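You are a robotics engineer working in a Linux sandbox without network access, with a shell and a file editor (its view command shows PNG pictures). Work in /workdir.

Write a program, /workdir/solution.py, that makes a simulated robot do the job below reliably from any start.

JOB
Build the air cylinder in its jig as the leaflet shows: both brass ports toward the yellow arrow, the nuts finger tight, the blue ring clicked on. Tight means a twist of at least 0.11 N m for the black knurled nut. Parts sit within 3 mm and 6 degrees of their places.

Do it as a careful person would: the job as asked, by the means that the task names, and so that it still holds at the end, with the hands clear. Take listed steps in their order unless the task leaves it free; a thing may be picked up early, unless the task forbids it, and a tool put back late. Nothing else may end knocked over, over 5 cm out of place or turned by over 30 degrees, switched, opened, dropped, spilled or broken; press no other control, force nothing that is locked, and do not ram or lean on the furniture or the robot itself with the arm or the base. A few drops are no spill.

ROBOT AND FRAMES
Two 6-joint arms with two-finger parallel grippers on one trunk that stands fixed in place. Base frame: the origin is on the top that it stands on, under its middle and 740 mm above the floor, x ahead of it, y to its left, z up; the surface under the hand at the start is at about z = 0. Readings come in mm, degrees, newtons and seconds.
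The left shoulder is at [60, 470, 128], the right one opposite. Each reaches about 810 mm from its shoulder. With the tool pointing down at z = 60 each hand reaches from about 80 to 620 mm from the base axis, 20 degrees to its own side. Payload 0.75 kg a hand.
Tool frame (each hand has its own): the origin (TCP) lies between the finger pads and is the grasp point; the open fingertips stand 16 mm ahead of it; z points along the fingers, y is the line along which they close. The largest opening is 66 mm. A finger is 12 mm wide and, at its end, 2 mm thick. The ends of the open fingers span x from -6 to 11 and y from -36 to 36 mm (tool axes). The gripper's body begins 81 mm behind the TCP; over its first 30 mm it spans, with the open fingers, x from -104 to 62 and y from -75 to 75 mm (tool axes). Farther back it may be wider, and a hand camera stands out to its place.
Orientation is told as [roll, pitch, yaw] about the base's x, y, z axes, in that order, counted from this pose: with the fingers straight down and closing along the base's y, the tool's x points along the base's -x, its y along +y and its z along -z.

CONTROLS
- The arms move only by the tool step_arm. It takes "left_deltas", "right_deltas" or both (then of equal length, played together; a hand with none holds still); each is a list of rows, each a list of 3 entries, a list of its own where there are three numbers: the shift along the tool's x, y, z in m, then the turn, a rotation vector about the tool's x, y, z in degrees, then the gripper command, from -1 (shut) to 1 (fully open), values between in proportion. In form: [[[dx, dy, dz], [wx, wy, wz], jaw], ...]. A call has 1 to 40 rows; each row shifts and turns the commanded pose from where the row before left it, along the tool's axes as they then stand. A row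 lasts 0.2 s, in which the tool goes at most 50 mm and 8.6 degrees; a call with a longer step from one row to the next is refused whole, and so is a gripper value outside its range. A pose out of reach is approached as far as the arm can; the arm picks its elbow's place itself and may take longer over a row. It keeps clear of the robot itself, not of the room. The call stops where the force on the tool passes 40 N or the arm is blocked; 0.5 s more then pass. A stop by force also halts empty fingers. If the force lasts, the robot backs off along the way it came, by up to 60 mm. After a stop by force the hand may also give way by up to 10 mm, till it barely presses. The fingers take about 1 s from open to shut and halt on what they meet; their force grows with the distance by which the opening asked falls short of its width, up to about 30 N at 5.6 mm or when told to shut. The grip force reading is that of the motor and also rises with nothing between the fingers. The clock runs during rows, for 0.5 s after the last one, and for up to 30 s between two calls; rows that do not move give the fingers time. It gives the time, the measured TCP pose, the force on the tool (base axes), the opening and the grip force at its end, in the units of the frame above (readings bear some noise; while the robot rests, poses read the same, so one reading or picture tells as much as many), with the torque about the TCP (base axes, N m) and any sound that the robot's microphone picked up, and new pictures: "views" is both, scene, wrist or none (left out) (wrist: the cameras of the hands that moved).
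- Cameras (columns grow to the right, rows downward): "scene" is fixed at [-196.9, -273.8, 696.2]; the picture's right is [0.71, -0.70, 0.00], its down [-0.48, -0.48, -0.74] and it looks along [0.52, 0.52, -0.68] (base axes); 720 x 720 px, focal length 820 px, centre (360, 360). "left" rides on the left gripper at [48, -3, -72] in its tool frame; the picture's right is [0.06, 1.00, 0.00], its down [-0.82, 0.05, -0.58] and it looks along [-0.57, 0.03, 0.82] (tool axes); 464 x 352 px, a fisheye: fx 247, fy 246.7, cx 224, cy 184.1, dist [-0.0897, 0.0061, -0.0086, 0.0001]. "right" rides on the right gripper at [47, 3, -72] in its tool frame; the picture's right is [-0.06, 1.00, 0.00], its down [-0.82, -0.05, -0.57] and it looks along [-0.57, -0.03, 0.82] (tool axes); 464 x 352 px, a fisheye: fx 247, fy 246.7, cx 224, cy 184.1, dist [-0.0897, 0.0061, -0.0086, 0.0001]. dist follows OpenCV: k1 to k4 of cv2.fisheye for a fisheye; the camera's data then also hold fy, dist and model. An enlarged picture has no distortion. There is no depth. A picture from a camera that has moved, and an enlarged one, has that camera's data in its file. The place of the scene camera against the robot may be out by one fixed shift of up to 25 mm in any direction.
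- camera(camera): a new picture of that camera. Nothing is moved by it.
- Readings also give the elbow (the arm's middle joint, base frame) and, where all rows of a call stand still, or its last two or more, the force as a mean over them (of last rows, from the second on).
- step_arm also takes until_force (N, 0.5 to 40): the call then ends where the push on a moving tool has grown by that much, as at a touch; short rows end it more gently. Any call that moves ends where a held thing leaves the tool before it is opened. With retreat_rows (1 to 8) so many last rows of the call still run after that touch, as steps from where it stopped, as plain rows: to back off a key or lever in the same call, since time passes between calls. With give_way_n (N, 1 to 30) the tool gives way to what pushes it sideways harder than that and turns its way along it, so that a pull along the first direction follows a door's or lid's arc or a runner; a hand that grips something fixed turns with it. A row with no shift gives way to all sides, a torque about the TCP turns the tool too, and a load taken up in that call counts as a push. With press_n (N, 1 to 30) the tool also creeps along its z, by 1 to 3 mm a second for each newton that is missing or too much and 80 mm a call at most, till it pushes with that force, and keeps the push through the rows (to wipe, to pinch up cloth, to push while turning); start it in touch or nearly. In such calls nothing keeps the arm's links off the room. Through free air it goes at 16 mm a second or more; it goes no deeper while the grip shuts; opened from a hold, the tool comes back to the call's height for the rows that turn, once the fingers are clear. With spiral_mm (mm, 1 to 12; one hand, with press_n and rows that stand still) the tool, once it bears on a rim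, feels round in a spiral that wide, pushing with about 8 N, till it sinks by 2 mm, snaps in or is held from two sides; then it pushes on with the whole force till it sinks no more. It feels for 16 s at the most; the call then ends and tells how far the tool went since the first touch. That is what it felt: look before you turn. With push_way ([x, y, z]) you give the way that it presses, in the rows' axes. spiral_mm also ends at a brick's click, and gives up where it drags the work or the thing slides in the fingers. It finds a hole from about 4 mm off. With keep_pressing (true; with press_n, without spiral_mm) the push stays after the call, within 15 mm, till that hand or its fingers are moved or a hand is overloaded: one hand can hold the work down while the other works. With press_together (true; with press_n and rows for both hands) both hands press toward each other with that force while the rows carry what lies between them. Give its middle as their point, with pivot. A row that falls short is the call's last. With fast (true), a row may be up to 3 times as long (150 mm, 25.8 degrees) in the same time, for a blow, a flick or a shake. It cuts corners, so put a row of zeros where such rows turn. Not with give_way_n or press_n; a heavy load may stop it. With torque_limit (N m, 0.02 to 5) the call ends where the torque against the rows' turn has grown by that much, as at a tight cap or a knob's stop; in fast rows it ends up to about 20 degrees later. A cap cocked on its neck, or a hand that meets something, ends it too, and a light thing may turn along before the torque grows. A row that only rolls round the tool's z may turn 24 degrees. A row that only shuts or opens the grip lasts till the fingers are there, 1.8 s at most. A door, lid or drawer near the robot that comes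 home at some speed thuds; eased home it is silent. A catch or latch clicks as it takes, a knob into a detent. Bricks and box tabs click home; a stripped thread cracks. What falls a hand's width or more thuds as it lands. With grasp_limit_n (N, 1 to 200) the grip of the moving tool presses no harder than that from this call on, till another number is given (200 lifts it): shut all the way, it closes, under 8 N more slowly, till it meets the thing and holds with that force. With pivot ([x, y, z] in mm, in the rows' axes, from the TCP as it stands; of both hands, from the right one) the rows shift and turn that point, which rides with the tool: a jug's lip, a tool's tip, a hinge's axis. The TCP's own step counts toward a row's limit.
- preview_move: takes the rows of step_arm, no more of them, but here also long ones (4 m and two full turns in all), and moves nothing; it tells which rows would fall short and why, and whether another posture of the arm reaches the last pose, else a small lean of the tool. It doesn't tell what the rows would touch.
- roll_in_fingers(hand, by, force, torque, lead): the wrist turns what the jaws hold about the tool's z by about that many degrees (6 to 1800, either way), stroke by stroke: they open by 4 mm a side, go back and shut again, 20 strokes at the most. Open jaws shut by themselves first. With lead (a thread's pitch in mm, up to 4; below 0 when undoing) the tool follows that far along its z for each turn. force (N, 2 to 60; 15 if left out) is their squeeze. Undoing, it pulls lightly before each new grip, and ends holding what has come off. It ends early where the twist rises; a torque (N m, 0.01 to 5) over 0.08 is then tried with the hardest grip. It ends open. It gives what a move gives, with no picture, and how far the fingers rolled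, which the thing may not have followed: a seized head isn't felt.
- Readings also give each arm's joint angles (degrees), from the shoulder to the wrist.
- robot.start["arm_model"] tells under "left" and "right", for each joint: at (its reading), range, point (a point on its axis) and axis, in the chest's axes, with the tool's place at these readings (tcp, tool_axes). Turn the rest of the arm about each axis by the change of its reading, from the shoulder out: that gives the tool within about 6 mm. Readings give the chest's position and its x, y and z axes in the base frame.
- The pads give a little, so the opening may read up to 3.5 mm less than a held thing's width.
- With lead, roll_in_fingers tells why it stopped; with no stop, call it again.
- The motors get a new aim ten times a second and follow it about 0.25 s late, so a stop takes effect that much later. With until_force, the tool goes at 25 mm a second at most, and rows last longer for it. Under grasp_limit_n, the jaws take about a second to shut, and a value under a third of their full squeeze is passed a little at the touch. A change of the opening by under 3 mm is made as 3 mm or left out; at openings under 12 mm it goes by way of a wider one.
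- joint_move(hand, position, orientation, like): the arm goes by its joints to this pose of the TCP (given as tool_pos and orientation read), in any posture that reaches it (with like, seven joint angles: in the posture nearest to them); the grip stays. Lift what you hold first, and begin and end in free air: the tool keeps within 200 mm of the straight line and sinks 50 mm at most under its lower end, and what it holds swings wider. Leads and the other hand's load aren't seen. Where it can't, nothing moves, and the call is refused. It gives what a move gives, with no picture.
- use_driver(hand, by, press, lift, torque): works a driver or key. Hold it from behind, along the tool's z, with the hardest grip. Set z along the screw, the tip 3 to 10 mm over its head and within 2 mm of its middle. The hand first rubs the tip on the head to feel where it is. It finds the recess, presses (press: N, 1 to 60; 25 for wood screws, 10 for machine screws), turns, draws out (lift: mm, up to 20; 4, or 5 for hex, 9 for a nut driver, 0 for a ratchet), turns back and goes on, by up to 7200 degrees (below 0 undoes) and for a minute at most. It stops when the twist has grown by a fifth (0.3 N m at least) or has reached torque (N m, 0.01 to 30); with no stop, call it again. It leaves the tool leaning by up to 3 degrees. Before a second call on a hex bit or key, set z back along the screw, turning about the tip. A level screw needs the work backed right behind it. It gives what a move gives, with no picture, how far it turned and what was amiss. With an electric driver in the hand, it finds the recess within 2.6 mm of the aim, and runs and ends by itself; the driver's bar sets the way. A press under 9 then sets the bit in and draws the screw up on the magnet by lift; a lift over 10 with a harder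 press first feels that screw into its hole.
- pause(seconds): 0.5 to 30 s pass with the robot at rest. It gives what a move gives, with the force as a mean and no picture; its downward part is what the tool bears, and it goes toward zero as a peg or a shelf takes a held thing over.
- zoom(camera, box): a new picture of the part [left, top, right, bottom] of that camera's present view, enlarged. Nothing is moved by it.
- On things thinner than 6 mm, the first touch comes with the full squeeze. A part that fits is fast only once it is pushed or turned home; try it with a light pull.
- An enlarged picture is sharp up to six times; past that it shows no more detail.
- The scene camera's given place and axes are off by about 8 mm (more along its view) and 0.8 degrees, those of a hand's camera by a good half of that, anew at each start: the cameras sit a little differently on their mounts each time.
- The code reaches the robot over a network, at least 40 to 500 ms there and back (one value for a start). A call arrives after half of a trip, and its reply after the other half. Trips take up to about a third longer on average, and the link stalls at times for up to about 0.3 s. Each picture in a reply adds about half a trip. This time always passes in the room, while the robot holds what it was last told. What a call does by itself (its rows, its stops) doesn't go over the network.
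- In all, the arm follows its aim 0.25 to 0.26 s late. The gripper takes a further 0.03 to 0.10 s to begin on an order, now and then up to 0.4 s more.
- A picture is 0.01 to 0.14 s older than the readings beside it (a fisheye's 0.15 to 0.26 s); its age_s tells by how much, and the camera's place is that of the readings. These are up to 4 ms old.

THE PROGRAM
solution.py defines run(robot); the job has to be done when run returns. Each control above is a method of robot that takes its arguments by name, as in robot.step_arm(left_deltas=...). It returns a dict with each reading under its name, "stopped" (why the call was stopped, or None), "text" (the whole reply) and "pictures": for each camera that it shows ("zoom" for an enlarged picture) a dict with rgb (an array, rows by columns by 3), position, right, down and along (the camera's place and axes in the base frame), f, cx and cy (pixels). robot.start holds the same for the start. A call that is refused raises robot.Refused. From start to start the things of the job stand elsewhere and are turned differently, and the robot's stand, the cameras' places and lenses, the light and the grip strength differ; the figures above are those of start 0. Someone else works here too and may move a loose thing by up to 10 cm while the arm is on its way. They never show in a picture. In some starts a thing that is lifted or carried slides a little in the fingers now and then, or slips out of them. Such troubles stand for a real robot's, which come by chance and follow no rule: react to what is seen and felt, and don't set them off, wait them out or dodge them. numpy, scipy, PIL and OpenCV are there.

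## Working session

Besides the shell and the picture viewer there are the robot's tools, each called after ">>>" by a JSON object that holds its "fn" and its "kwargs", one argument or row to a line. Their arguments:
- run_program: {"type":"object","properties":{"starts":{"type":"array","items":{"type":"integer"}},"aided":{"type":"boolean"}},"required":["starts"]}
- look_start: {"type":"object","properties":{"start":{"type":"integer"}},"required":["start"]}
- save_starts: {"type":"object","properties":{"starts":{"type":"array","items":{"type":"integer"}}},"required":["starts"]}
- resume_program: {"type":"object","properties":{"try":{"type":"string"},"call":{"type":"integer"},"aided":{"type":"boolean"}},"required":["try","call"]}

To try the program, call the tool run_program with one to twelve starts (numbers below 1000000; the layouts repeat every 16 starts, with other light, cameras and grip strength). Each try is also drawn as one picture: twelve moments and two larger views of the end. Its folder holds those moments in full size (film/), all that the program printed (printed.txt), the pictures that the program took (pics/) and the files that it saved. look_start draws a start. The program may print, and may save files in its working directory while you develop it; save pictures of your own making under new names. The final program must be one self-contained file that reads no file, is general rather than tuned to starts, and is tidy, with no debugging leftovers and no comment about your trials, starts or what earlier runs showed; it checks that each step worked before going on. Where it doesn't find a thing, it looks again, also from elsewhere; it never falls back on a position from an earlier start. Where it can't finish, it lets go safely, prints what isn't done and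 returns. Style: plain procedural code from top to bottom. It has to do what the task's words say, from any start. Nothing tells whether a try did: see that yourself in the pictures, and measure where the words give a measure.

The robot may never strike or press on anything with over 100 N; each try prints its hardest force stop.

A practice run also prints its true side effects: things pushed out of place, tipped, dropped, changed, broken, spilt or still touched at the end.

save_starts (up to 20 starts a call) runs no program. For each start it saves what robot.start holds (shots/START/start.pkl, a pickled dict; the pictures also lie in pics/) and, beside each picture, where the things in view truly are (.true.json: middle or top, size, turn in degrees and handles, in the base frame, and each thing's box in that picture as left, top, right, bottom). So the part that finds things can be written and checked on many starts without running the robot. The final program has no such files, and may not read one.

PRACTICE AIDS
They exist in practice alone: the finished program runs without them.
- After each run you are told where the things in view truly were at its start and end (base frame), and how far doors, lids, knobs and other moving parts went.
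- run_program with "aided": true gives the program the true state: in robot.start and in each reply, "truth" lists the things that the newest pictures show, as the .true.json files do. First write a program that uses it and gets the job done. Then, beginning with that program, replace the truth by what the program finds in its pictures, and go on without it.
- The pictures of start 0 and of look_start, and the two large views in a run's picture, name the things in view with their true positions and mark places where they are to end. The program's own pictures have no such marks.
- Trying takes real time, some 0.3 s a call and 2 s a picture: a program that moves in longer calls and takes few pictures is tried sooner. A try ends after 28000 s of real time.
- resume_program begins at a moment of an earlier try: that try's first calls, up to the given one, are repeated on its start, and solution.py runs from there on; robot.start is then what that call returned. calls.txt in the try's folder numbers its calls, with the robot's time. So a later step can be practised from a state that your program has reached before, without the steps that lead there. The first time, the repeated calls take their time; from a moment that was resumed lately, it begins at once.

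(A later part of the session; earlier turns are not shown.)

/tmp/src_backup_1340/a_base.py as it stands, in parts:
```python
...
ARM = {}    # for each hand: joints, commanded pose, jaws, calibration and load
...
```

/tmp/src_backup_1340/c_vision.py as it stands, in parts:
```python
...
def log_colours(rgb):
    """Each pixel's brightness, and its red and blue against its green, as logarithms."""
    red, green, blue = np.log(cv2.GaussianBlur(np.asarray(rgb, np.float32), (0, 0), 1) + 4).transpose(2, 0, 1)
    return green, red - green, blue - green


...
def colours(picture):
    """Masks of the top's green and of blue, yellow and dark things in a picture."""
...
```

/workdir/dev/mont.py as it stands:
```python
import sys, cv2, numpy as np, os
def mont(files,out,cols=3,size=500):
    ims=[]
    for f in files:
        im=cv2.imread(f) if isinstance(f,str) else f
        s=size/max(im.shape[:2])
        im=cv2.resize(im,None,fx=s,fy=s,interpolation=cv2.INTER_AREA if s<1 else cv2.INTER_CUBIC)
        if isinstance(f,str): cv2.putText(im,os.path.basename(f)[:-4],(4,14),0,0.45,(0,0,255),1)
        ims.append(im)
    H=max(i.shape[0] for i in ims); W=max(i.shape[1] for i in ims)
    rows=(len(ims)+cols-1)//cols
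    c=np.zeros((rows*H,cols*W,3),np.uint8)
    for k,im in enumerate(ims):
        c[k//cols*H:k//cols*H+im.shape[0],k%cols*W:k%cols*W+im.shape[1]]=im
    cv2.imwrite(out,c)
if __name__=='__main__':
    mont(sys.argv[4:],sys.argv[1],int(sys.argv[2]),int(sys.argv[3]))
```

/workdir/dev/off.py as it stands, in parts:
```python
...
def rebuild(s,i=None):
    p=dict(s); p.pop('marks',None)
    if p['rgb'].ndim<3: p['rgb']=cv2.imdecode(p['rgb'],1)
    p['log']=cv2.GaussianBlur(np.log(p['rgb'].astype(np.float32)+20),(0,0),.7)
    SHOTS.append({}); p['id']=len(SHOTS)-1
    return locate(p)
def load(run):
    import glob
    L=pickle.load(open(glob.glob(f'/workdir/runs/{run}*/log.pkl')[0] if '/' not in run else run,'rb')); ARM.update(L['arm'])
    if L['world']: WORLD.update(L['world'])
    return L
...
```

```bash
cd /workdir && cat src/h_plan.py src/i_handle.py src/j_build.py
```

```text
# ---------------------------------------------------------------- choosing hands and grasps

# For each part: where the fingers take it (how far aside of its axis, and how high), its width
# there, the opening to come with, and the directions (degrees) from which it can be taken.
GRASPS = {"end cap": (ROD_OUT, 62, 50, 66, (0, 90, 180, 270)), "barrel": (0, 54, 46, 62, (0,)),
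          "piston": (0, 92, 16, 36, (0,)), "front cap": (0, 16, 58, 66, (0, 180)),
          "nut": (0, 9, 16, 28, (0,)), "ring": (0, 7.5, 26, 38, (0,))}
PAD = at(2.5, 0, 9)     # where the fingers hold, in the tool frame
LEANS = (0, 10, -10, 20, -20, 30, -30)
EASY = 42               # the comfort of a way with ample room and reach at both ends


def holds(kind, leans):
    """The poses of the tool in a part's frame at which it can hold the part, with their costs, cheapest first."""
    aside, height, _, _, bearings = GRASPS[kind]
    shifts = ((0, 0), (3, 0), (3, 3)) if kind in ("nut", "ring") else ((0, 0),)
    found = []
    for lean, bearing, side, (x, z) in itertools.product(leans, bearings, (1, -1) if aside else (1,), shifts):
        hold = turn(2, bearing * DEG) @ at(-side * aside, 0, height) @ turn(1, lean * DEG) @ DOWN @ inv(PAD @ at(x))
        hold = raised(hold, z + max(0, 1.5 - carry(hold, [[-1, 0, 16], [10, 0, 16]])[:, 2].min()))
        if distance(carry(hold, BODY), SHAPES[kind]) > 8:
            found.append((hold, .2 * abs(lean) + .5 * (bearing != 0) + 2 * (side < 0) + x + z))
    return sorted(found, key=lambda item: item[1])


def turns(kind, pose):
    """The poses that are all the same for a part at pose."""
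    return [pose] if kind.endswith("cap") else [pose @ turn(2, k * 15 * DEG) for k in range(24)]


def comfort(hand, tool, lift, swing, points, things):
    """How good a pose is for working at, for rising by lift and rolling by swing; None if it will not do."""
    joints = [joints_for(hand, pose) for pose in (tool, raised(tool, lift))]
    if any(q is None for q in joints):
        return None
    spare = min(np.r_[q - JOINT_LOW, JOINT_HIGH - q, JOINT_HIGH[5] - abs(q[5]) - swing].min() for q in joints) / DEG
    bend = min(q[2] for q in joints) / DEG
    if spare < 4 or bend < 33:
        return None
    room = clearance(carry(tool, points), things)
    return None if room < .3 else 6 * np.log(min(room, 12)) + min(bend, 55) / 8 - abs(joints[0][5]) / 2


def best_of(hand, hold, poses, rise, swing, points, things):
    """The comfort and the pose of the best of a part's poses; rise is the height its foot must reach."""
    scores = [(comfort(hand, pose @ hold, rise - pose[2, 3], swing, points, things), pose) for pose in poses]
    return max((score for score in scores if score[0] is not None), key=lambda score: score[0], default=None)


def hover_lift(kind, hold):
    """How far a hand must rise from its hold for the fingertips to be well over the part."""
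    return TALL[kind] + 14 - carry(hold, [4, 0, 16])[2]


def plan(part, start, goals, rise, leans=LEANS, swing=0.0):
    """The best way to take a part from start to one of the goal poses, or None.

    Gives the hand, the tool's pose in the part's frame and the part's poses at both ends.
    """
    kind, things, ways = part["kind"], standing(part), []
    width, opening = GRASPS[kind][2:4]
    taking, leaving = (np.vstack([finger_points(gap), BODY]) for gap in (opening, min(width + 8, WIDEST)))
    for (hold, cost), hand in itertools.product(holds(kind, leans), HANDS):
        if ways and max(way[0] for way in ways) > EASY - cost:
            break
        first = best_of(hand, hold, turns(kind, start), start[2, 3] + hover_lift(kind, hold), 0, taking, things)
        last = first and best_of(hand, hold, goals, rise, swing, leaving, things)
        if last:
            ways.append((first[0] + last[0] - cost, hand, hold, first[1], last[1]))
    return max(ways, key=lambda way: way[0])[1:] if ways else None


def free_spots(part, near):
    """Roomy spots of the top for setting a part down, the handiest first."""
    spots = grid(np.arange(110, 420, 30), np.arange(-150, 400, 30), [5])
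    things, rim = standing(part), circle(WIDE[part["kind"]], 0, 8)[:, :3]
    room = np.array([clearance(spot + rim, things) for spot in spots])
    cost = norm(spots[:, :2] - near[:2, 3], axis=1) / 12 - room.clip(max=55)
    return [at(*spots[k, :2]) for k in np.argsort(cost) if room[k] > 12]


def plan_relay(part, *task):
    """A way to a spot of the top from which the part can be taken on as plan would for this task."""
    kind = part["kind"]
    for spot in free_spots(part, WORLD["jig"])[:20]:
        for yaw in (0, 90, 45, 135, 180, 270) if kind.endswith("cap") else (0,):
            pose = spot @ turn(2, yaw * DEG)
            way = plan(part, pose, *task) and plan(part, part["pose"], turns(kind, pose), 25)
            if way:
                return way
    raise Trouble(f"no hand can get at the {kind}")
# ---------------------------------------------------------------- taking and leaving parts

def sight_part(robot, hand, part, level, height):
    """Measures a loose part again; one that is not there any more counts as lost."""
    picture = part_picture(robot, hand, part["kind"], part["pose"], level)
    pose, share = measure(part["kind"], part["pose"], picture, level, height, standing(part))
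    dev_print("   sight", part["kind"], picture["id"], round(share, 2), offset(pose, part["pose"])[:3].round(1), (offset(pose, part["pose"])[3:] / DEG).round(1))  #dev
    if share < SURE - .1:
        part["state"] = "lost"
        raise Trouble(f"the {part['kind']} is not where it was")
    part["pose"] = at(*pose[:3, 3], yaw_of(pose))


def pick_up(robot, hand, part, hold):
    kind, arm = part["kind"], ARM[hand]
    width, opening = GRASPS[kind][2:4]
    DEV["tag"] = "pick " + kind  #dev
    make_way(robot, hand)
    set_jaws(robot, hand, opening)
    lift = hover_lift(kind, hold)
    travel(robot, hand, raised(part["pose"] @ hold, lift + 5))
    sight_part(robot, hand, part, 10, 4)
    settle(robot, hand, raised(part["pose"] @ hold, lift), 1.5, 3)
    glide(robot, hand, raised(part["pose"] @ hold, 3))
    sight_part(robot, hand, part, 4, 2)
    settle(robot, hand, part["pose"] @ hold, .9, 1)
    in_hand = inv(tool_pose(hand)) @ part["pose"]
    in_hand[1, 3] = 0
    set_jaws(robot, hand, 0)
    dev_print("picked", kind, "gap", arm["gap"], "in hand", offset(in_hand, inv(hold))[:3].round(1), "grip", DEV["reply"][hand + "_grasp_force"])  #dev
    if not width - 5 < arm["gap"] < width + 2:
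        raise Trouble(f"the fingers did not close on the {kind}")
    part.update({"state": "held", "in hand": in_hand, "gap": arm["gap"]})
    arm["held"] = part
    glide(robot, hand, raised(tool_pose(hand), 25))


def sight_in_hand(picture, part, others):
    """Measures how a held part sits in the fingers, where it may have slid or swung."""
    solid, tool = SHAPES[part["kind"]], picture["tool"]
    swung = [tool @ PAD @ turn(1, angle * DEG) @ inv(PAD) @ part["in hand"] for angle in range(-12, 13, 3)]
    shifts = grid(np.arange(-6, 6.1), [0], np.arange(-4, 15.1)) @ tool[:3, :3].T
    doubt = np.array([2.5, .3, 2.5, .7 * DEG, 5 * DEG, 1.5 * DEG * part["kind"].endswith("cap")])
    results = [fit(solid, guess, [picture], doubt, others, 2.5, inv(guess) @ tool @ PAD)
               for guess in (tool @ part["in hand"], likeliest(solid, swung, shifts, picture, 1, others))]
    pose, share, _ = results[int(results[1][1] > results[0][1] + .08)]
    change = offset(inv(tool) @ pose, part["in hand"])  #dev
    dev_print("   in hand", part["kind"], picture["id"], round(results[0][1], 2), round(results[1][1], 2), change[:3].round(2), (change[3:] / DEG).round(1), "gap", picture["gap"])  #dev
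    if share < .35:
        raise Trouble(f"the {part['kind']} cannot be made out in the fingers")
    part["in hand"] = inv(tool) @ pose


def rise(robot, hand):
    """Lifts the open fingers clear of what stands round them."""
    tool = tool_pose(hand)
    tips = carry(tool, [4, 0, 16])
    tops = [pose[2, 3] + solid["edges"][:, 2].max() for solid, pose in standing() if norm(pose[:2, 3] - tips[:2]) < 60]
    clear = highest(hand, tool, tool[2, 3] + max(tops, default=20) + 12 - tips[2])
    if clear is not None:
        glide(robot, hand, true_pose(hand, clear))


def let_go(robot, hand):
    relax(robot, hand)
    ARM[hand]["held"] = None
    set_jaws(robot, hand, min(ARM[hand]["gap"] + 10, WIDEST))


def set_down(robot, hand, part, spot):
    DEV["tag"] = "set down " + part["kind"]  #dev
    travel(robot, hand, raised(spot @ inv(part["in hand"]), 25), 25)
    sight_in_hand(part_picture(robot, hand, part["kind"], tool_pose(hand) @ part["in hand"]), part, standing())
    glide(robot, hand, raised(spot @ inv(part["in hand"]), -5), 4)
    pose = tool_pose(hand) @ part["in hand"]
    part.update(state="loose", pose=at(*pose[:2, 3], 0, yaw_of(pose)))
    let_go(robot, hand)
    rise(robot, hand)


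def recover(robot):
    """After a mishap, sets down what is still held and takes the hands clear."""
    take_readings(robot.pause(seconds=1.5))
    for hand in HANDS:
        arm, part = ARM[hand], ARM[hand]["held"]
        if part and arm["gap"] < part["gap"] - 6.5:
            part.update(state="lost", pose=tool_pose(hand) @ part["in hand"])
            arm["held"] = None
        elif part:
            pose = tool_pose(hand) @ part["in hand"]
            spots = [at(*spot[:2, 3], 0, yaw_of(pose)) for spot in free_spots(part, pose)]
            spots = [spot for spot in spots if joints_for(hand, spot @ inv(part["in hand"])) is not None]
            relax(robot, hand)
            set_down(robot, hand, part, spots[0])
        elif arm["opening"] == 0 and arm["gap"] > 3:
            let_go(robot, hand)
        rise(robot, hand)
# ---------------------------------------------------------------- putting the parts on

# Heights over the end cap's foot: where each part's foot ends, where it first comes to rest, and
# the narrow places that it passes on its way there, from the top down.
CAP_TOP = CAP_THICK + BARREL_LONG + CAP_THICK
SEAT = {"end cap": 0, "barrel": CAP_THICK, "piston": CAP_THICK + SPIGOT, "front cap": CAP_THICK + BARREL_LONG - SPIGOT,
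        "nut": CAP_TOP, "ring": CAP_TOP + 3}
REST = dict(SEAT, nut=ROD_TOP - 2, ring=SEAT["ring"] + 1)
PISTON_TOP = SEAT["piston"] + PISTON_LONG
NARROWS = {"end cap": (8,), "barrel": (ROD_TOP, CAP_THICK + SPIGOT), "piston": (ROD_TOP, CAP_THICK + BARREL_LONG),
           "front cap": (PISTON_TOP, ROD_TOP - SPIGOT), "nut": (ROD_TOP,), "ring": (PISTON_TOP, PISTON_TOP - 20)}
STROKE = 71.4 * DEG     # as far as the fingers can roll beside the piston rod


def fitted(kind=None):
    return [part for part in WORLD["parts"] if part["state"] == "fitted" and kind in (None, part["kind"])]


def work_shape(but=None):
    """What has been built so far as one shape in the end cap's frame; at first, the jig."""
    pieces = [(SHAPES[part["kind"]], raised(part["seat"], part["proud"])) for part in fitted() if part is not but]
    pieces = pieces or [(SHAPES["jig"], at(z=-PLATE_TOP))]

    def uprights(name):
        return [(*carry(pose, [*item[:2], 0])[:2], *item[2:-2], *(item[-2:] + pose[2, 3]))
                for solid, pose in pieces for item in solid[name]]

    return shape([moved(pose, solid["edges"]) for solid, pose in pieces], uprights("tubes"),
                 [planes @ inv(pose) for solid, pose in pieces for planes in solid["blocks"]], uprights("rounds"))


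def sight_work(picture, work, height, part, place):
    """The work's pose as this picture shows it past the part at place, measured best at the given height."""
    solid = work_shape(part)
    others = [(SHAPES[loose["kind"]], loose["pose"]) for loose in WORLD["parts"] if loose["state"] == "loose"]
    others.append((SHAPES[part["kind"]], place))
    results = [fit(solid, guess, [picture], doubts(2.5, 2, .3, 1), others, 2.5, at(z=height))
               for guess in (work, seek(solid, work, picture, 6, 4, others=others))]
    pose, share, _ = results[int(results[1][1] > results[0][1] + .05)]
    change = offset(pose @ at(z=height), work @ at(z=height))  #dev
    dev_print("   work", picture["id"], round(results[0][1], 2), round(results[1][1], 2), change[:3].round(2), (change[3:] / DEG).round(1))  #dev
    if share < .35:
        raise Trouble("the work cannot be made out")
    return pose


def work_picture(robot, hand, kind, place, work, height):
    """A picture of a part at place and of the work up to a height."""
    reach, top = (70, 60) if kind == "end cap" else (42, TALL[kind])
    return photograph(robot, hand, np.vstack([around(place, WIDE[kind] + 4, 0, top),
                                              around(work, reach, max(height - 50, 0), height)]))


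def over(seat, height):
    return raised(seat, height - seat[2, 3])


def sight_held(robot, hand, part, work, height):
    """The work's pose as seen now, and how far the held part's foot is from a height over its seat."""
    picture = work_picture(robot, hand, part["kind"], tool_pose(hand) @ part["in hand"], work, height)
    sight_in_hand(picture, part, [(work_shape(), work)])
    held = picture["tool"] @ part["in hand"]
    work = sight_work(picture, work, height, part, held)
    miss = offset(held, work @ over(part["seat"], height))
    dev_print("  held", part["kind"], height, miss[:3].round(2), (miss[3:] / DEG).round(1), "Fz", ARM[hand]["push"])  #dev
    return work, miss


def placed(part, work, height):
    """The tool's pose at which a held part's foot is at a height right over its seat."""
    return work @ over(part["seat"], height) @ inv(part["in hand"])


def hover(robot, hand, part, work, height, level):
    """Brings a held part's foot to a height over its seat, to within level mm; gives the work's pose."""
    glide(robot, hand, placed(part, work, height), 6)
    for _ in range(3):
        work, miss = sight_held(robot, hand, part, work, height)
        if norm(miss[:2]) < level and abs(miss[2]) < 3 and norm(miss[3:]) < 1.5 * DEG:
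            break
        if norm(miss[:3]) > 5 or norm(miss[3:]) > 2 * DEG:
            glide(robot, hand, placed(part, work, height), 4)
        settle(robot, hand, placed(part, work, height), .8 * level, 1.5, part["in hand"][:3, 3])
        if norm(miss[:2]) < 3 and norm(miss[3:]) < 3 * DEG:
            break
    return work


def sink(robot, hand, part, work):
    """Feels a held part through its last narrow place and down till it rests; gives the work's pose."""
    kind = part["kind"]
    height, rest = NARROWS[kind][-1], REST[kind] + 1.5
    for force in (6, 6, 8, 10, 12):
        work = hover(robot, hand, part, work, height + 4, .8)
        foot = part["in hand"][:3, 3]
        reached = press(robot, hand, placed(part, work, max(height - 2, rest)), force, foot) - work[2, 3]
        if rest < reached < height - 3:
            press(robot, hand, placed(part, work, rest), force, foot)
        work, miss = sight_held(robot, hand, part, work, REST[kind])
        if miss[2] < 2.5:
            return work
        relax(robot, hand)
        height = REST[kind] + miss[2]
    raise Trouble(f"the {kind} is caught on its way down")


def touch_rod(robot, hand, nut, work):
    """Rests a held nut's face on its rod's tip, beside the hole.

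    The touch tells how far off the nut is along the camera's view, which a picture tells badly.
    Gives the work's pose and the height at which the nut's foot has stopped.
    """
    aside, foot = at(y=4.5), nut["in hand"][:3, 3]
    settle(robot, hand, placed(nut, work, ROD_TOP + 4) @ aside, 1.2, 2, foot)
    press(robot, hand, placed(nut, work, ROD_TOP + .5) @ aside, 5, foot)
    work, miss = sight_held(robot, hand, nut, work, ROD_TOP)
    tool = tool_pose(hand)
    held = tool @ nut["in hand"]
    view = held[:3, 3] - (tool @ camera_seat(hand))[:3, 3]
    nut["in hand"] = inv(tool) @ at(*(-np.clip(miss[2], -3, 3) * view / view[2])) @ held
    return work, carry(tool, nut["in hand"][:3, 3])[2]


def start_nut(robot, hand, nut, work):
    """Sets a held nut down till the rod's tip is in its hole, and starts its thread; gives the work's pose."""
    for _ in range(3):
        work = hover(robot, hand, nut, work, ROD_TOP + 4, 3)
        work, beside = touch_rod(robot, hand, nut, work)
        foot = nut["in hand"][:3, 3]
        for _ in range(3):
            glide(robot, hand, raised(tool_pose(hand), 4), 2)
            settle(robot, hand, placed(nut, work, ROD_TOP + 3.5), .6, 1.2, foot)
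            drop = beside - press(robot, hand, placed(nut, work, ROD_TOP + .5), 5, foot)
            dev_print("  nut drop", round(drop, 2))  #dev
            if 1.3 < drop < 4:
                seated = tool_pose(hand) @ nut["in hand"]
                for angle in (STROKE / 2, -STROKE / 2):
                    glide(robot, hand, raised(seated, -2) @ turn(2, angle) @ inv(nut["in hand"]))
                return work
        glide(robot, hand, raised(tool_pose(hand), 4), 2)
    raise Trouble("a nut does not find its rod")


def insert(robot, hand, part):
    """Carries a held part over the work and down till it rests; gives the work's pose."""
    kind, work = part["kind"], WORLD["work"]
    DEV["tag"] = "insert " + kind  #dev
    travel(robot, hand, placed(part, work, NARROWS[kind][0] + 16), 25)
    work = sight_held(robot, hand, part, work, NARROWS[kind][0] + 16)[0]
    for height in NARROWS[kind][:-1]:
        work = hover(robot, hand, part, work, height + 4, 1.6)
    return (start_nut if kind == "nut" else sink)(robot, hand, part, work)


def sight_fitted(robot, hand, part, work):
    """Measures how proud of its seat a part stands; gives the work's pose."""
    kind, solid = part["kind"], SHAPES[part["kind"]]
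    place = raised(part["seat"], part["proud"])
    picture = work_picture(robot, hand, kind, work @ place, work, SEAT[kind])
    work = sight_work(picture, work, SEAT[kind], part, work @ place)
    others, centred = [(work_shape(part), work)], kind in ("nut", "ring")
    shifts = grid([0], [0], np.arange(-1, 8, .5))
    pose = likeliest(solid, [work @ part["seat"]], shifts, picture, .5, others)
    doubt = doubts(.2, 3, .3, 0) if centred else doubts(1, 3, 1.5, 2 * kind.endswith("cap"))
    pose, share, _ = fit(solid, pose, [picture], doubt, others, 1.5)
    miss = offset(inv(work) @ pose, part["seat"])
    dev_print("  fitted", kind, picture["id"], round(share, 2), miss[:3].round(2), (miss[3:] / DEG).round(1), dev_truth(kind, pose), dev_truth("front cap", pose) if centred else "")  #dev
    if share < (.55 if kind == "nut" else .35) or norm(miss[:2]) > 3 or miss[2] > REST[kind] - SEAT[kind] + 2.8 or norm(miss[3:]) > 5 * DEG:
        part.update(state="loose" if share > SURE else "lost", pose=at(*pose[:3, 3], yaw_of(pose)))
        raise Trouble(f"the {kind} is not in its place")
    part["proud"] = np.clip(miss[2], 0, REST[kind] - SEAT[kind])
    return work


def seats(kind):
    """The poses on the work that a part may take; the fingers must pass the rods and nuts there."""
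    if kind == "nut":
        free = [rod for rod in RODS if all(norm(nut["seat"][:2, 3] - rod) > 5 for nut in fitted("nut"))]
        return [at(x, y, SEAT[kind], np.arctan2(y, x) + yaw) for x, y in free for yaw in (0, np.pi)]
    return turns(kind, at(z=SEAT[kind]))[::6 if kind == "ring" else 1]


def task(kind):
    """What plan needs to know of a part's way to the work: goals, rise, leans and swing.

    A wide part must not lean so that it hides the work from the camera.
    """
    goals, height = [WORLD["work"] @ seat for seat in seats(kind)], PLATE_TOP + NARROWS[kind][0] + 20
    if kind == "nut":
        return goals, height, (0,), .6 * STROKE
    return goals, height, [lean for lean in LEANS if lean <= 0 or kind in ("end cap", "piston")], 0


def relay(robot, part):
    """Moves a part to a spot from which it can go straight to the work."""
    hand, hold, part["pose"], spot = plan_relay(part, *task(part["kind"]))
    dev_print("relay", part["kind"], hand, "lean", round(180 - tilt_of(hold) / DEG), spot[:2, 3])  #dev
    pick_up(robot, hand, part, hold)
    set_down(robot, hand, part, spot)


def put_on(robot, part):
    """Fetches a part, by way of a handier spot if need be, and leaves it on the work."""
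    kind = part["kind"]
    way = plan(part, part["pose"], *task(kind))
    if way is None:
        relay(robot, part)
        way = plan(part, part["pose"], *task(kind))
    if way is None:
        raise Trouble(f"no hand can bring the {kind} to its place")
    hand, hold, part["pose"], goal = way
    dev_print("plan", kind, hand, "lean", round(180 - tilt_of(hold) / DEG), "yaw", round(yaw_of(goal @ hold @ DOWN) / DEG))  #dev
    part.update(hand=hand, seat=inv(WORLD["work"]) @ goal, proud=REST[kind] - SEAT[kind])
    pick_up(robot, hand, part, hold)
    work = insert(robot, hand, part)
    part.update(state="fitted", pose=WORLD["work"] @ raised(part["seat"], part["proud"]))
    let_go(robot, hand)
    if kind != "nut":
        rise(robot, hand)
    DEV["tag"] = "check " + kind  #dev
    return sight_fitted(robot, hand, part, work)
```

```bash
cd /workdir && cat src/k_finish.py src/l_run.py src/dev_hooks.py dev/build.py dev/x_guard.py dev/x_res.py dev/off.py dev/truth.py dev/shots.py
```

```text
# ---------------------------------------------------------------- turning the nuts, clicking the ring

TIGHT, SEATED = .11, .045       # N m: the twist that is asked for, and one that only a seated nut gives
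AROUND_NUT, ON_NUT = 23, 13     # openings: clear of a nut, and holding it lightly
NUT_PAD = at(3.8, 0, 9)         # the middle of the pads, where a hard grip does not squeeze a nut out
TIPS = at(4.6, 0, 16)           # the middle between the fingertips


def come_over(robot, part, opening):
    """Brings the open fingers over a fitted part; gives the work's pose."""
    hand = part["hand"]
    make_way(robot, hand)
    set_jaws(robot, hand, opening)
    tool = over(part["seat"], PISTON_TOP + 8) @ DOWN @ inv(TIPS)
    travel(robot, hand, WORLD["work"] @ tool)
    work = sight_fitted(robot, hand, part, WORLD["work"])
    settle(robot, hand, work @ tool, 1.8, 3)
    return work


def straddle(robot, nut, work, back, pad):
    """Sets the open fingers round a nut, turned back by an angle."""
    tool = work @ raised(nut["seat"], nut["proud"] + 11) @ turn(2, back) @ DOWN @ inv(pad)
    glide(robot, nut["hand"], tool, 5)
    settle(robot, nut["hand"], tool, 1, 1.5)


def spin(robot, nut, work, strokes):
    """Spins a nut down its thread with a light grip; gives the work's pose."""
    hand = nut["hand"]
    straddle(robot, nut, work, STROKE / 2, PAD)
    start = ARM[hand]["command"]
    end = start @ turn(2, STROKE)
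    command(robot, hand, [start, end, end, start] * strokes, [ON_NUT, ON_NUT, AROUND_NUT, AROUND_NUT] * strokes)
    return sight_fitted(robot, hand, nut, work)


def run_down(robot, nut, work):
    """Spins a nut to just short of its seat, so that it does not tip the cap before the others are on."""
    DEV["tag"] = "run down"  #dev
    for batch in range(7):
        work = spin(robot, nut, work, 9)
        if batch >= 3 and nut["proud"] < 3.2:
            nut["pose"] = WORLD["work"] @ nut["seat"]
            return rise(robot, nut["hand"])
    nut["state"] = "loose"
    raise Trouble("a nut does not take its thread")


def hard_stroke(robot, nut, work, opening):
    """Rolls the fingers on in small steps; gives the twists that the wrist reads."""
    hand, twists = nut["hand"], []
    straddle(robot, nut, work, 24 * DEG, NUT_PAD)
    set_jaws(robot, hand, opening)
    if not opening and not 12 < ARM[hand]["gap"] < 18:
        raise Trouble("the fingers did not close on a nut")
    for _ in range(6):
        command(robot, hand, [ARM[hand]["command"] @ NUT_PAD @ turn(2, 8 * DEG) @ inv(NUT_PAD)])
        twists.append(ARM[hand]["torque"])
    dev_print("   stroke", opening, twists, "gap", ARM[hand]["gap"], "grip", DEV["reply"][hand + "_grasp_force"])  #dev
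    set_jaws(robot, hand, AROUND_NUT)
    return twists


def tighten(robot, nut):
    """Turns a nut with the hardest grip till three strokes have met the twist that is asked for."""
    DEV["tag"] = "tighten"  #dev
    work = come_over(robot, nut, AROUND_NUT + 3)
    friction = np.mean(hard_stroke(robot, nut, work, AROUND_NUT)[1:])
    twist, met = 0, 0
    for _ in range(12):
        if twist < SEATED:
            work = spin(robot, nut, work, 4)
        twist = np.mean(sorted(hard_stroke(robot, nut, work, 0))[-3:]) - friction
        work = sight_fitted(robot, nut["hand"], nut, work)
        met += twist >= TIGHT
        dev_print("  twist", round(twist, 3))  #dev
        if met == 3:
            break
    nut["done"] = met > 0
    rise(robot, nut["hand"])


def click_on(robot, ring):
    """Presses the ring with the fingertips till it has snapped down, or till even a firm push sinks it no more."""
    hand, touch = ring["hand"], raised(ring["seat"], TALL["ring"]) @ DOWN @ inv(TIPS)
    DEV["tag"] = "click"  #dev
    work = come_over(robot, ring, 32)
    for force in (19, 22, 25):
        glide(robot, hand, raised(work @ touch, 5), 5)
        work = sight_fitted(robot, hand, ring, work)
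        settle(robot, hand, raised(work @ touch, 4), .8, 1.5)
        set_jaws(robot, hand, 19)
        before, _, after = (press(robot, hand, work @ touch, push, TIPS[:3, 3]) for push in (5, force, 5))
        proud = after - (work @ touch @ TIPS)[2, 3]
        dev_print("  ring", round(before - after, 2), round(proud, 2))  #dev
        glide(robot, hand, raised(work @ touch, 4), 4)
        set_jaws(robot, hand, 32)
        work = sight_fitted(robot, hand, ring, work)
        if not -6 < proud < 3:
            raise Trouble("the fingers did not bear on the ring")
        if .5 < before - after < 2:
            break
    ring["done"] = True
    rise(robot, hand)
# ---------------------------------------------------------------- the job

def clear_jig(robot, part):
    """Takes a small part away from the jig's edge, where the cylinder would stand in the hand's way."""
    if part["state"] == "lost":
        search(robot, part)
    if distance(carry(inv(WORLD["jig"]), [part["pose"][:3, 3]]), SHAPES["jig"]) < WIDE[part["kind"]] + 8:
        relay(robot, part)


def fit_part(robot, part):
    """Puts a part on the work, wherever it is now; a nut is also spun down."""
    if part["state"] == "lost":
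        search(robot, part)
    if part["state"] == "loose":
        if not part["port"]:
            seek_port(robot, part)
        work = put_on(robot, part)
    else:
        work = come_over(robot, part, GRASPS[part["kind"]][3])
    if part["kind"] == "nut":
        run_down(robot, part, work)
    part["done"] = part["kind"] not in ("nut", "ring")


def fasten(robot, part):
    """Tightens a nut or clicks the ring on."""
    if part["state"] != "fitted":
        fit_part(robot, part)
    if part["kind"] == "nut":
        tighten(robot, part)
    else:
        click_on(robot, part)


def persist(robot, step, *part):
    """Does a step, and begins it anew after each mishap."""
    for attempt in range(8):
        try:
            if attempt:
                recover(robot)
            step(robot, *part)
            dev_snap(step.__name__ + "".join(str(k) for k, p in enumerate(WORLD["parts"]) for q in part if p is q))  #dev
            return
        except Trouble as trouble:
            print(f"Mishap: {trouble}.")
            dev_trouble(robot, trouble)  #dev
    raise Trouble("the same step has failed again and again")


def run(robot):
    robot = Counted(robot)  #dev
    wake(robot)
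    stack = [{"kind": kind} for kind in ("end cap", "barrel", "piston", "front cap")]
    nuts, ring = [{"kind": "nut"} for _ in RODS], {"kind": "ring"}
    WORLD["parts"] = stack + nuts + [ring]
    for part in WORLD["parts"]:
        part.update(state="lost", pose=None, done=False)
    try:
        persist(robot, survey)
        for part in nuts + [ring]:
            persist(robot, clear_jig, part)
        for part in stack + nuts:
            persist(robot, fit_part, part)
        crosswise = sorted(nuts, key=lambda nut: nut["seat"][0, 3] * nut["seat"][1, 3] > 0)
        for part in crosswise + [ring]:
            persist(robot, fasten, part)
    except Trouble as trouble:
        print(f"Giving up: {trouble}.")
    try:
        recover(robot)
        for hand in HANDS:
            park(robot, hand)
    except Trouble as trouble:
        print(f"The hands are not parked: {trouble}.")
    undone = [part["kind"] for part in WORLD["parts"] if not part["done"]]
    print("Not done: " + ", ".join(undone) + "." if undone else "The cylinder is built.")
    dev_end(robot)  #dev
SHOTS, DEV = [], {}
np.set_printoptions(suppress=True, linewidth=200)
def dev_print(*a):
    line = f"[{DEV.get('t',0):.0f}] " + " ".join(str(x) for x in a)
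    if DEV.get("live"): open("log.txt", "a").write(line + "\n")
    elif not DEV.get("quiet"): print(line)
def dev_marks(pictures):
    for p in pictures:
        if "marks" in p and "id" in p and p["id"] < len(SHOTS): SHOTS[p["id"]].setdefault("marks", []).append(p.pop("marks"))
def dev_call(hand, reply, options):
    if reply["stopped"] or options:
        extra = [l for l in reply["text"].split("\n") if not l.startswith(("left_", "right_", "chest", "time"))]
        dev_print("   call", hand, options, "F", reply[hand + "_contact_force"], "gap", reply[hand + "_finger_gap"], tool_pose(hand)[:3, 3].round(1), " | ".join(extra))
def dev_save(extra=None):
    shots = [dict(s, rgb=cv2.imencode(".png", s["rgb"])[1]) for s in SHOTS]
    pickle.dump(dict(shots=shots, arm=ARM, world=globals().get("WORLD"), dev={k: v for k, v in DEV.items() if k != "reply"}, extra=extra), open("log.pkl", "wb"))
class Counted:
    def __init__(self, robot): self.robot, self.start, self.Refused = robot, robot.start, robot.Refused
    def __getattr__(self, name):
        f = getattr(self.robot, name)
        def call(**k):
            DEV["calls"] = DEV.get("calls", 0) + 1
            r = f(**k)
            if "truth" in r: DEV["truth"] = r["truth"]
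            return r
        return call
def dev_snap(name):
    pickle.dump((ARM, WORLD, SIGHTS, DEV.get("calls")), open(f"snap_{name}.pkl", "wb")); dev_print("SNAP", name, "call", DEV.get("calls"))
def dev_resume(path):
    arm, world, sights, calls = pickle.load(open(path, "rb")); ARM.update(arm); WORLD.update(world); SIGHTS[:] = sights; DEV.update(live=True, calls=calls)
TRUE_NAME = {"end cap": "tie-rod end cap", "barrel": "cylinder barrel", "piston": "piston", "front cap": "front cap", "nut": "black knurled nut", "ring": "blue wiper ring"}
def dev_truth(kind, pose):
    ts = [t for t in DEV.get("truth", []) if t["name"] == TRUE_NAME[kind]]
    t = min(ts, key=lambda t: norm(np.array(t["centre"][:2]) - pose[:2, 3]), default=None)
    return t and (*map(int, t["centre"]), int(t.get("yaw", 0)), t.get("tilt"))
def dev_all(robot):
    if "truth" not in robot.start: return
    r = robot.camera(camera="scene")
    dev_print("   TRUTH", [(t["name"].split()[-1], *map(int, t["centre"]), int(t.get("yaw") or 0), t.get("tilt")) for t in r["truth"] if t["name"] in TRUE_NAME.values()])
def dev_trouble(robot, trouble):
    dev_print("TROUBLE", DEV.get("tag"), "|", trouble, "| call", DEV.get("calls"))
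    dev_all(robot)
def dev_end(robot):
    dev_print("END", [p["kind"] for p in WORLD["parts"] if not p["done"]], "cpu", round(time.process_time()))
    dev_all(robot)
    dev_save(dict(ids=DEV.get("ids"), sights=SIGHTS, start=robot.start))
"""build.py final | dev [extra.py] : concatenates src/[a-z]_*.py into solution.py"""
import sys, glob, re
def source(mode, extra=None):
    parts=[open(f).read().rstrip('\n') for f in sorted(glob.glob('/workdir/src/[a-z]_*.py'))]
    if mode=='dev':
        parts.append(open('/workdir/src/dev_hooks.py').read())
        if extra: parts.append(open(extra).read())
        return '\n\n\n'.join(parts)
    s='\n\n\n'.join(parts)
    return '\n'.join(l for l in s.split('\n') if not l.rstrip().endswith('#dev'))+'\n'
if __name__=='__main__':
    s=source(sys.argv[1],sys.argv[2] if len(sys.argv)>2 else None); compile(s,'solution.py','exec'); open('/workdir/solution.py','w').write(s); print(len(s.split('\n')),'lines')
plain_run = run
def run(robot):
    try:
        plain_run(robot)
    except Exception:
        import traceback
        dev_print("CRASH", traceback.format_exc()); print("CRASH"); dev_save(dict(ids=DEV.get("ids"), sights=SIGHTS, start=robot.start))
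def run(robot):
    robot = Counted(robot)
    dev_resume("/workdir/runs/023_start11/snap_fit_part3.pkl"); WORLD["wall"] = WORLD["jig"][1, 3] + 570
    for h in HANDS: ARM[h]["bias"] = np.zeros(6)
    take_readings(robot.start)
    try:
        for k in (4, 8): persist(robot, fit_part, WORLD["parts"][k])
    except Exception:
        import traceback
        dev_print("CRASH", traceback.format_exc()); print("CRASH")
    dev_end(robot)
"""offline helpers: exec the dev source into this namespace"""
import sys; sys.path.insert(0,'/workdir/dev')
from build import source
from mont import mont
exec(source('dev'))
def rebuild(s,i=None):
    p=dict(s); p.pop('marks',None)
    if p['rgb'].ndim<3: p['rgb']=cv2.imdecode(p['rgb'],1)
    p['log']=cv2.GaussianBlur(np.log(p['rgb'].astype(np.float32)+20),(0,0),.7)
    SHOTS.append({}); p['id']=len(SHOTS)-1
    return locate(p)
def load(run):
    import glob
    L=pickle.load(open(glob.glob(f'/workdir/runs/{run}*/log.pkl')[0] if '/' not in run else run,'rb')); ARM.update(L['arm'])
    if L['world']: WORLD.update(L['world'])
    return L
def draw(p,marks=None,z=1,text=None):
    rgb=p['rgb'] if p['rgb'].ndim==3 else cv2.imdecode(p['rgb'],1)
    im=cv2.resize(np.ascontiguousarray(rgb[...,::-1]),None,fx=z,fy=z,interpolation=cv2.INTER_CUBIC)
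    for px,ok in (marks if marks is not None else SHOTS[p['id']].get('marks',[])[-1:]):
        for (u,v),o in zip(px,ok): cv2.circle(im,(int((u+.5)*z*16-8),int((v+.5)*z*16-8)),14,(255,0,255) if o else (0,0,255),-1,cv2.LINE_AA,4)
    if text: cv2.putText(im,text,(4,16),0,.55,(0,255,255),1,cv2.LINE_AA)
    return im
import json,re
NAMES={'tie-rod end cap':'end cap','cylinder barrel':'barrel','piston':'piston','front cap':'front cap','black knurled nut':'nut','blue wiper ring':'ring'}
LAY="""0 E(321,376) B(154,11) P(241,-60) F(366,-167) n(240,175)(406,-61)(361,196)(122,78) R(81,86); 1 E(251,333) B(322,112) P(323,-109) F(84,-119) n(340,61)(390,200)(271,79)(418,123) R(231,-195); 2 E(394,220) B(173,113) P(392,404) F(354,53) n(315,479)(240,-26)(452,390)(436,85) R(360,-72); 3 E(50,-95) B(146,-66) P(374,186) F(325,88) n(248,-60)(108,15)(368,274)(174,145) R(226,190); 4 E(239,139) B(101,36) P(92,228) F(314,-144) n(338,288)(374,287)(356,231)(321,328) R(148,-84); 5 E(305,418) B(426,3) P(245,-69) F(347,-116) n(319,112)(445,216)(133,258)(362,64) R(391,-199); 6 E(382,37) B(364,-134) P(256,133) F(108,74) n(104,227)(143,356)(366,267)(546,233) R(127,-45); 7 E(375,-86) B(396,26) P(255,423) F(269,-126) n(108,30)(92,192)(237,104)(347,288) R(491,64); 8 E(223,182) B(394,17) P(492,306) F(302,-106) n(254,443)(140,1)(143,320)(355,348) R(173,-121); 9 E(343,59) B(415,-19) P(347,227) F(224,-91) n(248,140)(349,343)(205,206)(289,354) R(184,9); 10 E(71,99) B(349,134) P(117,178) F(196,-192) n(103,237)(313,258)(267,369)(317,-46) R(288,30); 11 E(390,-46) B(293,-156) P(223,388) F(176,-132) n(261,159)(155,42)(142,106)(361,134) R(396,89); 12 E(291,154) B(368,-19) P(84,77) F(427,88) n(346,45)(305,-66)(180,266)(185,205) R(192,-166); 13 E(353,-28) B(272,-213) P(84,233) F(80,-83) n(266,147)(281,-97)(142,232)(286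,191) R(339,129); 14 E(186,172) B(288,35) P(365,90) F(304,-104) n(137,114)(281,358)(106,238)(258,211) R(193,-68); 15 E(115,281) B(168,-235) P(333,30) F(195,-133) n(407,361)(363,131)(222,193)(195,423) R(193,116)"""
def layout(s):
    v=[tuple(map(int,m)) for m in re.findall(r'\((-?\d+),(-?\d+)\)',LAY.split(';')[s%16])]
    return list(zip(['end cap','barrel','piston','front cap']+['nut']*4+['ring'],v))
"""shots.py run id... [-n] : montage of logged shots with the marks of each fit kept (last of each pair)"""
import sys
exec(open('/workdir/dev/off.py').read())
ims=[]; nomarks='-n' in sys.argv
for a in sys.argv[1:]:
    if a=='-n': continue
    if '_' in a: L=load(a+'/' if False else f'/workdir/runs/{a}/log.pkl'); continue
    i=int(a); s=L['shots'][i]; m=s.get('marks',[])
    ims.append(draw(s,[] if nomarks else [m[0],m[-1]] if m else [],text=f"{i} {s.get('tag')}"))
cols=min(4,len(ims)) if len(ims)>6 else min(len(ims),3) if len(ims)!=4 else 2
while len(ims)%cols: ims.append(np.zeros_like(ims[0]))
cv2.imwrite('/workdir/dev/out.png',np.vstack([np.hstack(ims[k:k+cols]) for k in range(0,len(ims),cols)]))
```

```bash
cd /workdir && cat runs/028_start30/log.txt | cut -c1-200 | head -30; echo ----; grep -n "TROUBLE\|plan\|relay\|SNAP" runs/028_start21/log.txt | cut -c1-200 | tail -30; echo ---; grep -n "TROUBLE\|plan\|relay\|SNAP\|call " runs/028_start25/log.txt | cut -c1-250 | head -50
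```

```text
[0]    travel right [ 260. -400.  240.] top 226.0 room 78.8 routes 1
[6]    travel left [260. 165. 250.] top 285.0 room 123.3 routes 1
[11]    travel left [300.  45. 250.] top 250.0 room 151.4 routes 1
[15]    travel left [200. 115. 250.] top 250.0 room 127.4 routes 1
[19]    travel left [301. 315. 250.] top 250.0 room 127.0 routes 1
[23] TROUBLE None | the jig is nowhere to be seen | call 9
[23]    TRUTH [('cap', 186, 172, 60, -178, 0), ('barrel', 288, 35, 32, 0, 0), ('piston', 365, 90, 62, 128, 0), ('cap', 304, -104, 16, -154, 0), ('nut', 137, 114, 8, 158, 0), ('nut', 281, 358, 8, 120, 
[31]    travel left [260. 165. 250.] top 250.0 room 139.0 routes 1
[35]    travel left [300.  45. 250.] top 250.0 room 151.4 routes 1
[39]    travel left [200. 115. 250.] top 250.0 room 127.4 routes 1
[43]    travel left [301. 315. 250.] top 250.0 room 126.8 routes 1
[47] TROUBLE None | the jig is nowhere to be seen | call 21
[47]    TRUTH [('cap', 186, 172, 60, -178, 0), ('barrel', 288, 35, 32, 0, 0), ('piston', 365, 90, 62, 128, 0), ('cap', 304, -104, 16, -154, 0), ('nut', 137, 114, 8, 158, 0), ('nut', 281, 358, 8, 120, 
[55]    travel left [260. 165. 250.] top 250.0 room 138.1 routes 1
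[58]    travel left [300.  45. 250.] top 250.0 room 151.4 routes 1
[63]    travel left [200. 115. 250.] top 251.0 room 127.4 routes 1
[67]    travel left [301. 315. 250.] top 250.0 room 127.8 routes 1
[71] TROUBLE None | the jig is nowhere to be seen | call 33
[71]    TRUTH [('cap', 186, 172, 60, -178, 0), ('barrel', 288, 35, 32, 0, 0), ('piston', 365, 90, 62, 128, 0), ('cap', 304, -104, 16, -154, 0), ('nut', 137, 114, 8, 158, 0), ('nut', 281, 358, 8, 120, 
[79]    travel left [260. 165. 250.] top 250.0 room 137.7 routes 1
[82]    travel left [300.  45. 250.] top 250.0 room 151.4 routes 1
[86]    travel left [200. 115. 250.] top 251.0 room 127.4 routes 1
[90]    travel left [301. 315. 250.] top 250.0 room 126.3 routes 1
[94] TROUBLE None | the jig is nowhere to be seen | call 45
[94]    TRUTH [('cap', 186, 172, 60, -178, 0), ('barrel', 288, 35, 32, 0, 0), ('piston', 365, 90, 62, 128, 0), ('cap', 304, -104, 16, -154, 0), ('nut', 137, 114, 8, 158, 0), ('nut', 281, 358, 8, 120, 
[102]    travel left [260. 165. 250.] top 251.0 room 139.7 routes 1
[106]    travel left [300.  45. 250.] top 250.0 room 151.4 routes 1
[110]    travel left [200. 115. 250.] top 250.0 room 127.4 routes 1
[114]    travel left [301. 315. 250.] top 251.0 room 127.3 routes 1
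[118] TROUBLE None | the jig is nowhere to be seen | call 57
----
72:[136] SNAP clear_jig8 call 68
73:[136] plan end cap left lean 0 yaw 0
96:[227] SNAP fit_part0 call 93
97:[227] plan barrel left lean 10 yaw -90
122:[296] SNAP fit_part1 call 123
123:[296] plan piston left lean 10 yaw -45
149:[389] SNAP fit_part2 call 164
150:[389] plan front cap right lean 20 yaw 0
177:[482] SNAP fit_part3 call 203
178:[482] plan nut left lean 0 yaw -45
216:[717] SNAP fit_part4 call 270
217:[717] plan nut left lean 0 yaw -45
253:[939] SNAP fit_part5 call 333
254:[939] plan nut left lean 0 yaw -135
294:[1172] SNAP fit_part6 call 401
295:[1172] plan nut left lean 0 yaw -135
331:[1409] SNAP fit_part7 call 468
356:[1515] SNAP fasten4 call 529
381:[1614] SNAP fasten5 call 587
406:[1720] SNAP fasten6 call 648
431:[1818] SNAP fasten7 call 705
432:[1818] plan ring right lean 10 yaw 90
459:[1923] TROUBLE click | the right hand cannot reach that far | call 750
461:[1931] TROUBLE click | the right hand cannot reach that far | call 755
463:[1940] TROUBLE click | the right hand cannot reach that far | call 760
465:[1948] TROUBLE click | the right hand cannot reach that far | call 765
467:[1957] TROUBLE click | the right hand cannot reach that far | call 770
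470:[1968] TROUBLE click | the right hand cannot reach that far | call 776
472:[1976] TROUBLE click | the right hand cannot reach that far | call 781
474:[1985] TROUBLE click | the right hand cannot reach that far | call 786
---
65:[121] SNAP survey call 64
66:[121] SNAP clear_jig4 call 64
67:[121] SNAP clear_jig5 call 64
68:[121] SNAP clear_jig6 call 64
69:[121] SNAP clear_jig7 call 64
70:[121] relay ring right lean 0 [110.  60.]
79:[189] SNAP clear_jig8 call 79
80:[189] plan end cap left lean 0 yaw 0
114:[270] SNAP fit_part0 call 114
115:[270] plan barrel right lean 10 yaw 90
140:[338] SNAP fit_part1 call 142
141:[338] plan piston left lean 0 yaw -90
171:[421] SNAP fit_part2 call 178
172:[421] plan front cap right lean 20 yaw 0
199:[489] SNAP fit_part3 call 205
200:[489] plan nut left lean 0 yaw -45
238:[690] SNAP fit_part4 call 260
239:[690] plan nut left lean 0 yaw -45
275:[872] SNAP fit_part5 call 308
276:[872] plan nut left lean 0 yaw -135
312:[1074] SNAP fit_part6 call 364
313:[1074] plan nut left lean 0 yaw -135
350:[1272] SNAP fit_part7 call 416
375:[1361] SNAP fasten4 call 471
400:[1443] SNAP fasten5 call 524
425:[1525] SNAP fasten6 call 576
450:[1610] SNAP fasten7 call 630
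451:[1610] plan ring left lean 0 yaw -90
454:[1625] TROUBLE pick ring | the ring is not where it was | call 634
460:[1643] plan ring left lean 30 yaw -90
469:[1672] TROUBLE insert ring | the ring cannot be made out in the fingers | call 669
473:[1683]    call left {} F [3.7, 2.7, 1.3] gap 24.9 [-53.2 125.2  19.9] left joints allow a turn about the tool's z of: [280.0, -70.0] | stops so far: 1, the hardest at 40 N | stopped in row 5 (left hand): the force on the tool passed its limit at 
474:[1683] TROUBLE set down ring | the left hand was stopped in row 5 (left hand): the force on the tool passed its limit at 40 N (the readings are from after the stop); the commanded pose is now the measured one | call 675
478:[1695] TROUBLE set down ring | the left hand cannot reach that far | call 680
482:[1703] TROUBLE set down ring | the left hand cannot reach that far | call 685
486:[1715] plan ring right lean 30 yaw 90
515:[1801] TROUBLE click | the ring is not in its place | call 725
517:[1809] plan ring left lean 0 yaw -90
523:[1849]    call left {} F [-1.1, 1.5, -0.6] gap 37.8 [270.8  37.6 181.7] left joints allow a turn about the tool's z of: [330.0, -10.0] | stops so far: 2, the hardest at 45 N | stopped in row 2 (left hand): the force on the tool passed its limit a
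524:[1849] TROUBLE pick ring | the left hand was stopped in row 2 (left hand): the force on the tool passed its limit at 45 N (the readings are from after the stop); the commanded pose is now the measured one | call 744
526:[1856] plan ring left lean 0 yaw -90
564:[1941] SNAP fasten8 call 787
```

```bash
cd /workdir && python3 dev/shots.py 028_start30 0 1 2 3 4 5 2>&1 | tail -2
```

```text
(no output)
```

View /workdir/dev/out.png

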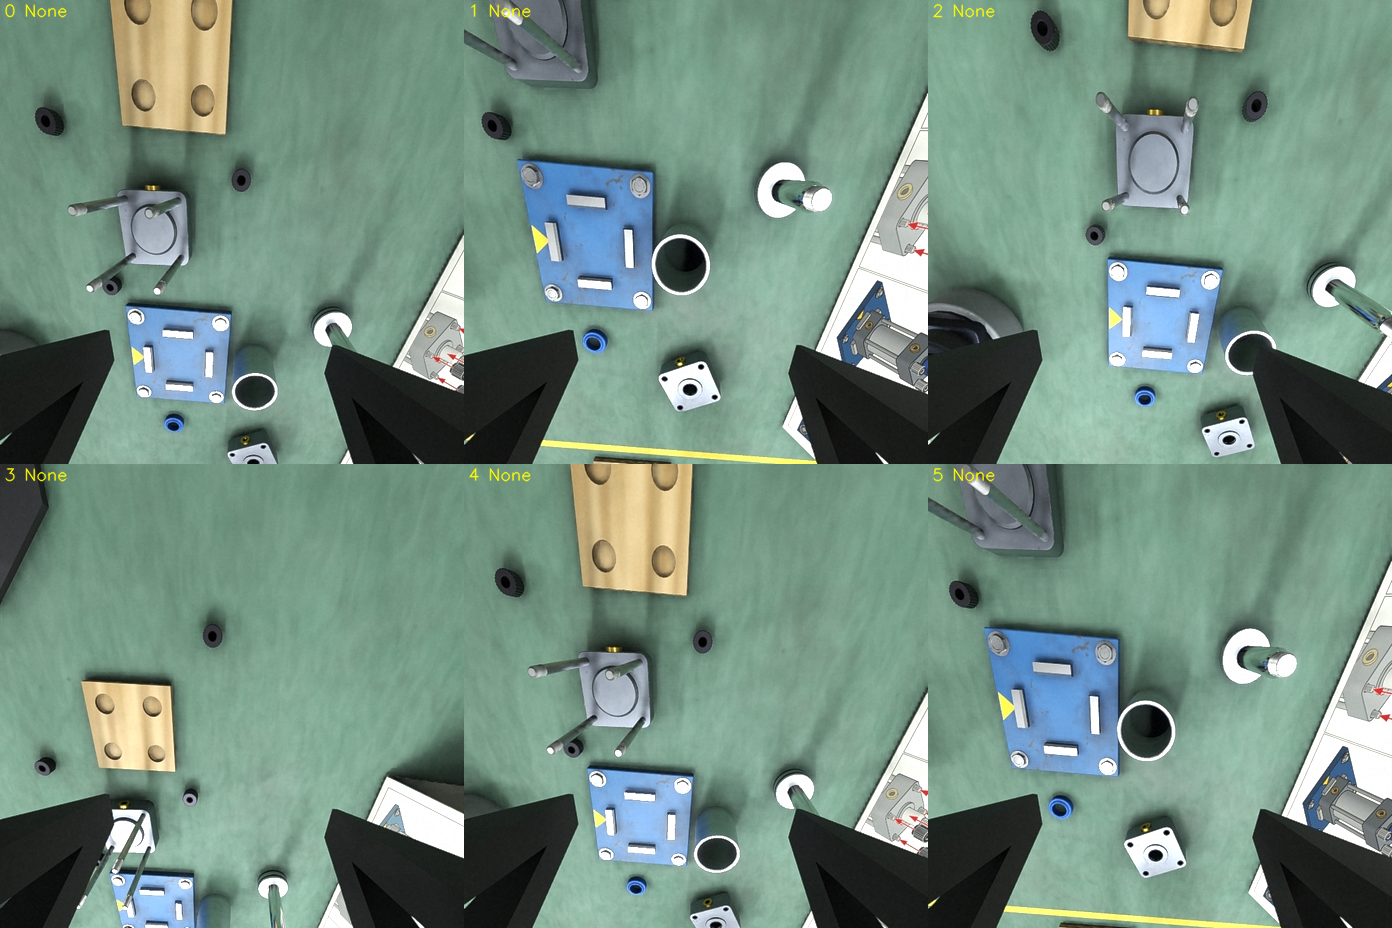

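```bash
cd /workdir && export OMP_NUM_THREADS=1 && cat > dev/t_y.py <<'E'
exec(open('/workdir/dev/off.py').read())
import glob
L=load('/workdir/runs/028_start30/log.pkl')
p=rebuild(L['shots'][1])
print(ARM['left']['tint'], ARM['right']['tint'])
light,red,blue=log_colours(p['rgb'])
for (u,v) in [(76,239),(110,230),(200,100),(60,446),(216,361)]:
    print(p['rgb'][v,u], (red[v,u]-ARM['left']['tint'][0]).round(2), (blue[v,u]-ARM['left']['tint'][1]).round(2), {k:bool(m[v,u]) for k,m in colours(p).items()})
E
python3 dev/t_y.py
```

```text
(np.float32(-0.23765206), np.float32(-0.119996786)) (np.float32(-0.25775552), np.float32(-0.10046041))
[254 254  82] 0.24 -0.97 {'green': False, 'bare': False, 'blue': False, 'yellow': False, 'dark': False}
[102 154 209] -0.16 0.42 {'green': False, 'bare': False, 'blue': True, 'yellow': False, 'dark': False}
[127 167 145] -0.03 -0.01 {'green': True, 'bare': True, 'blue': False, 'yellow': False, 'dark': False}
[34 36 33] 0.2 0.07 {'green': False, 'bare': False, 'blue': False, 'yellow': False, 'dark': True}
[60 52  0] 0.31 -0.77 {'green': False, 'bare': False, 'blue': False, 'yellow': True, 'dark': False}
```

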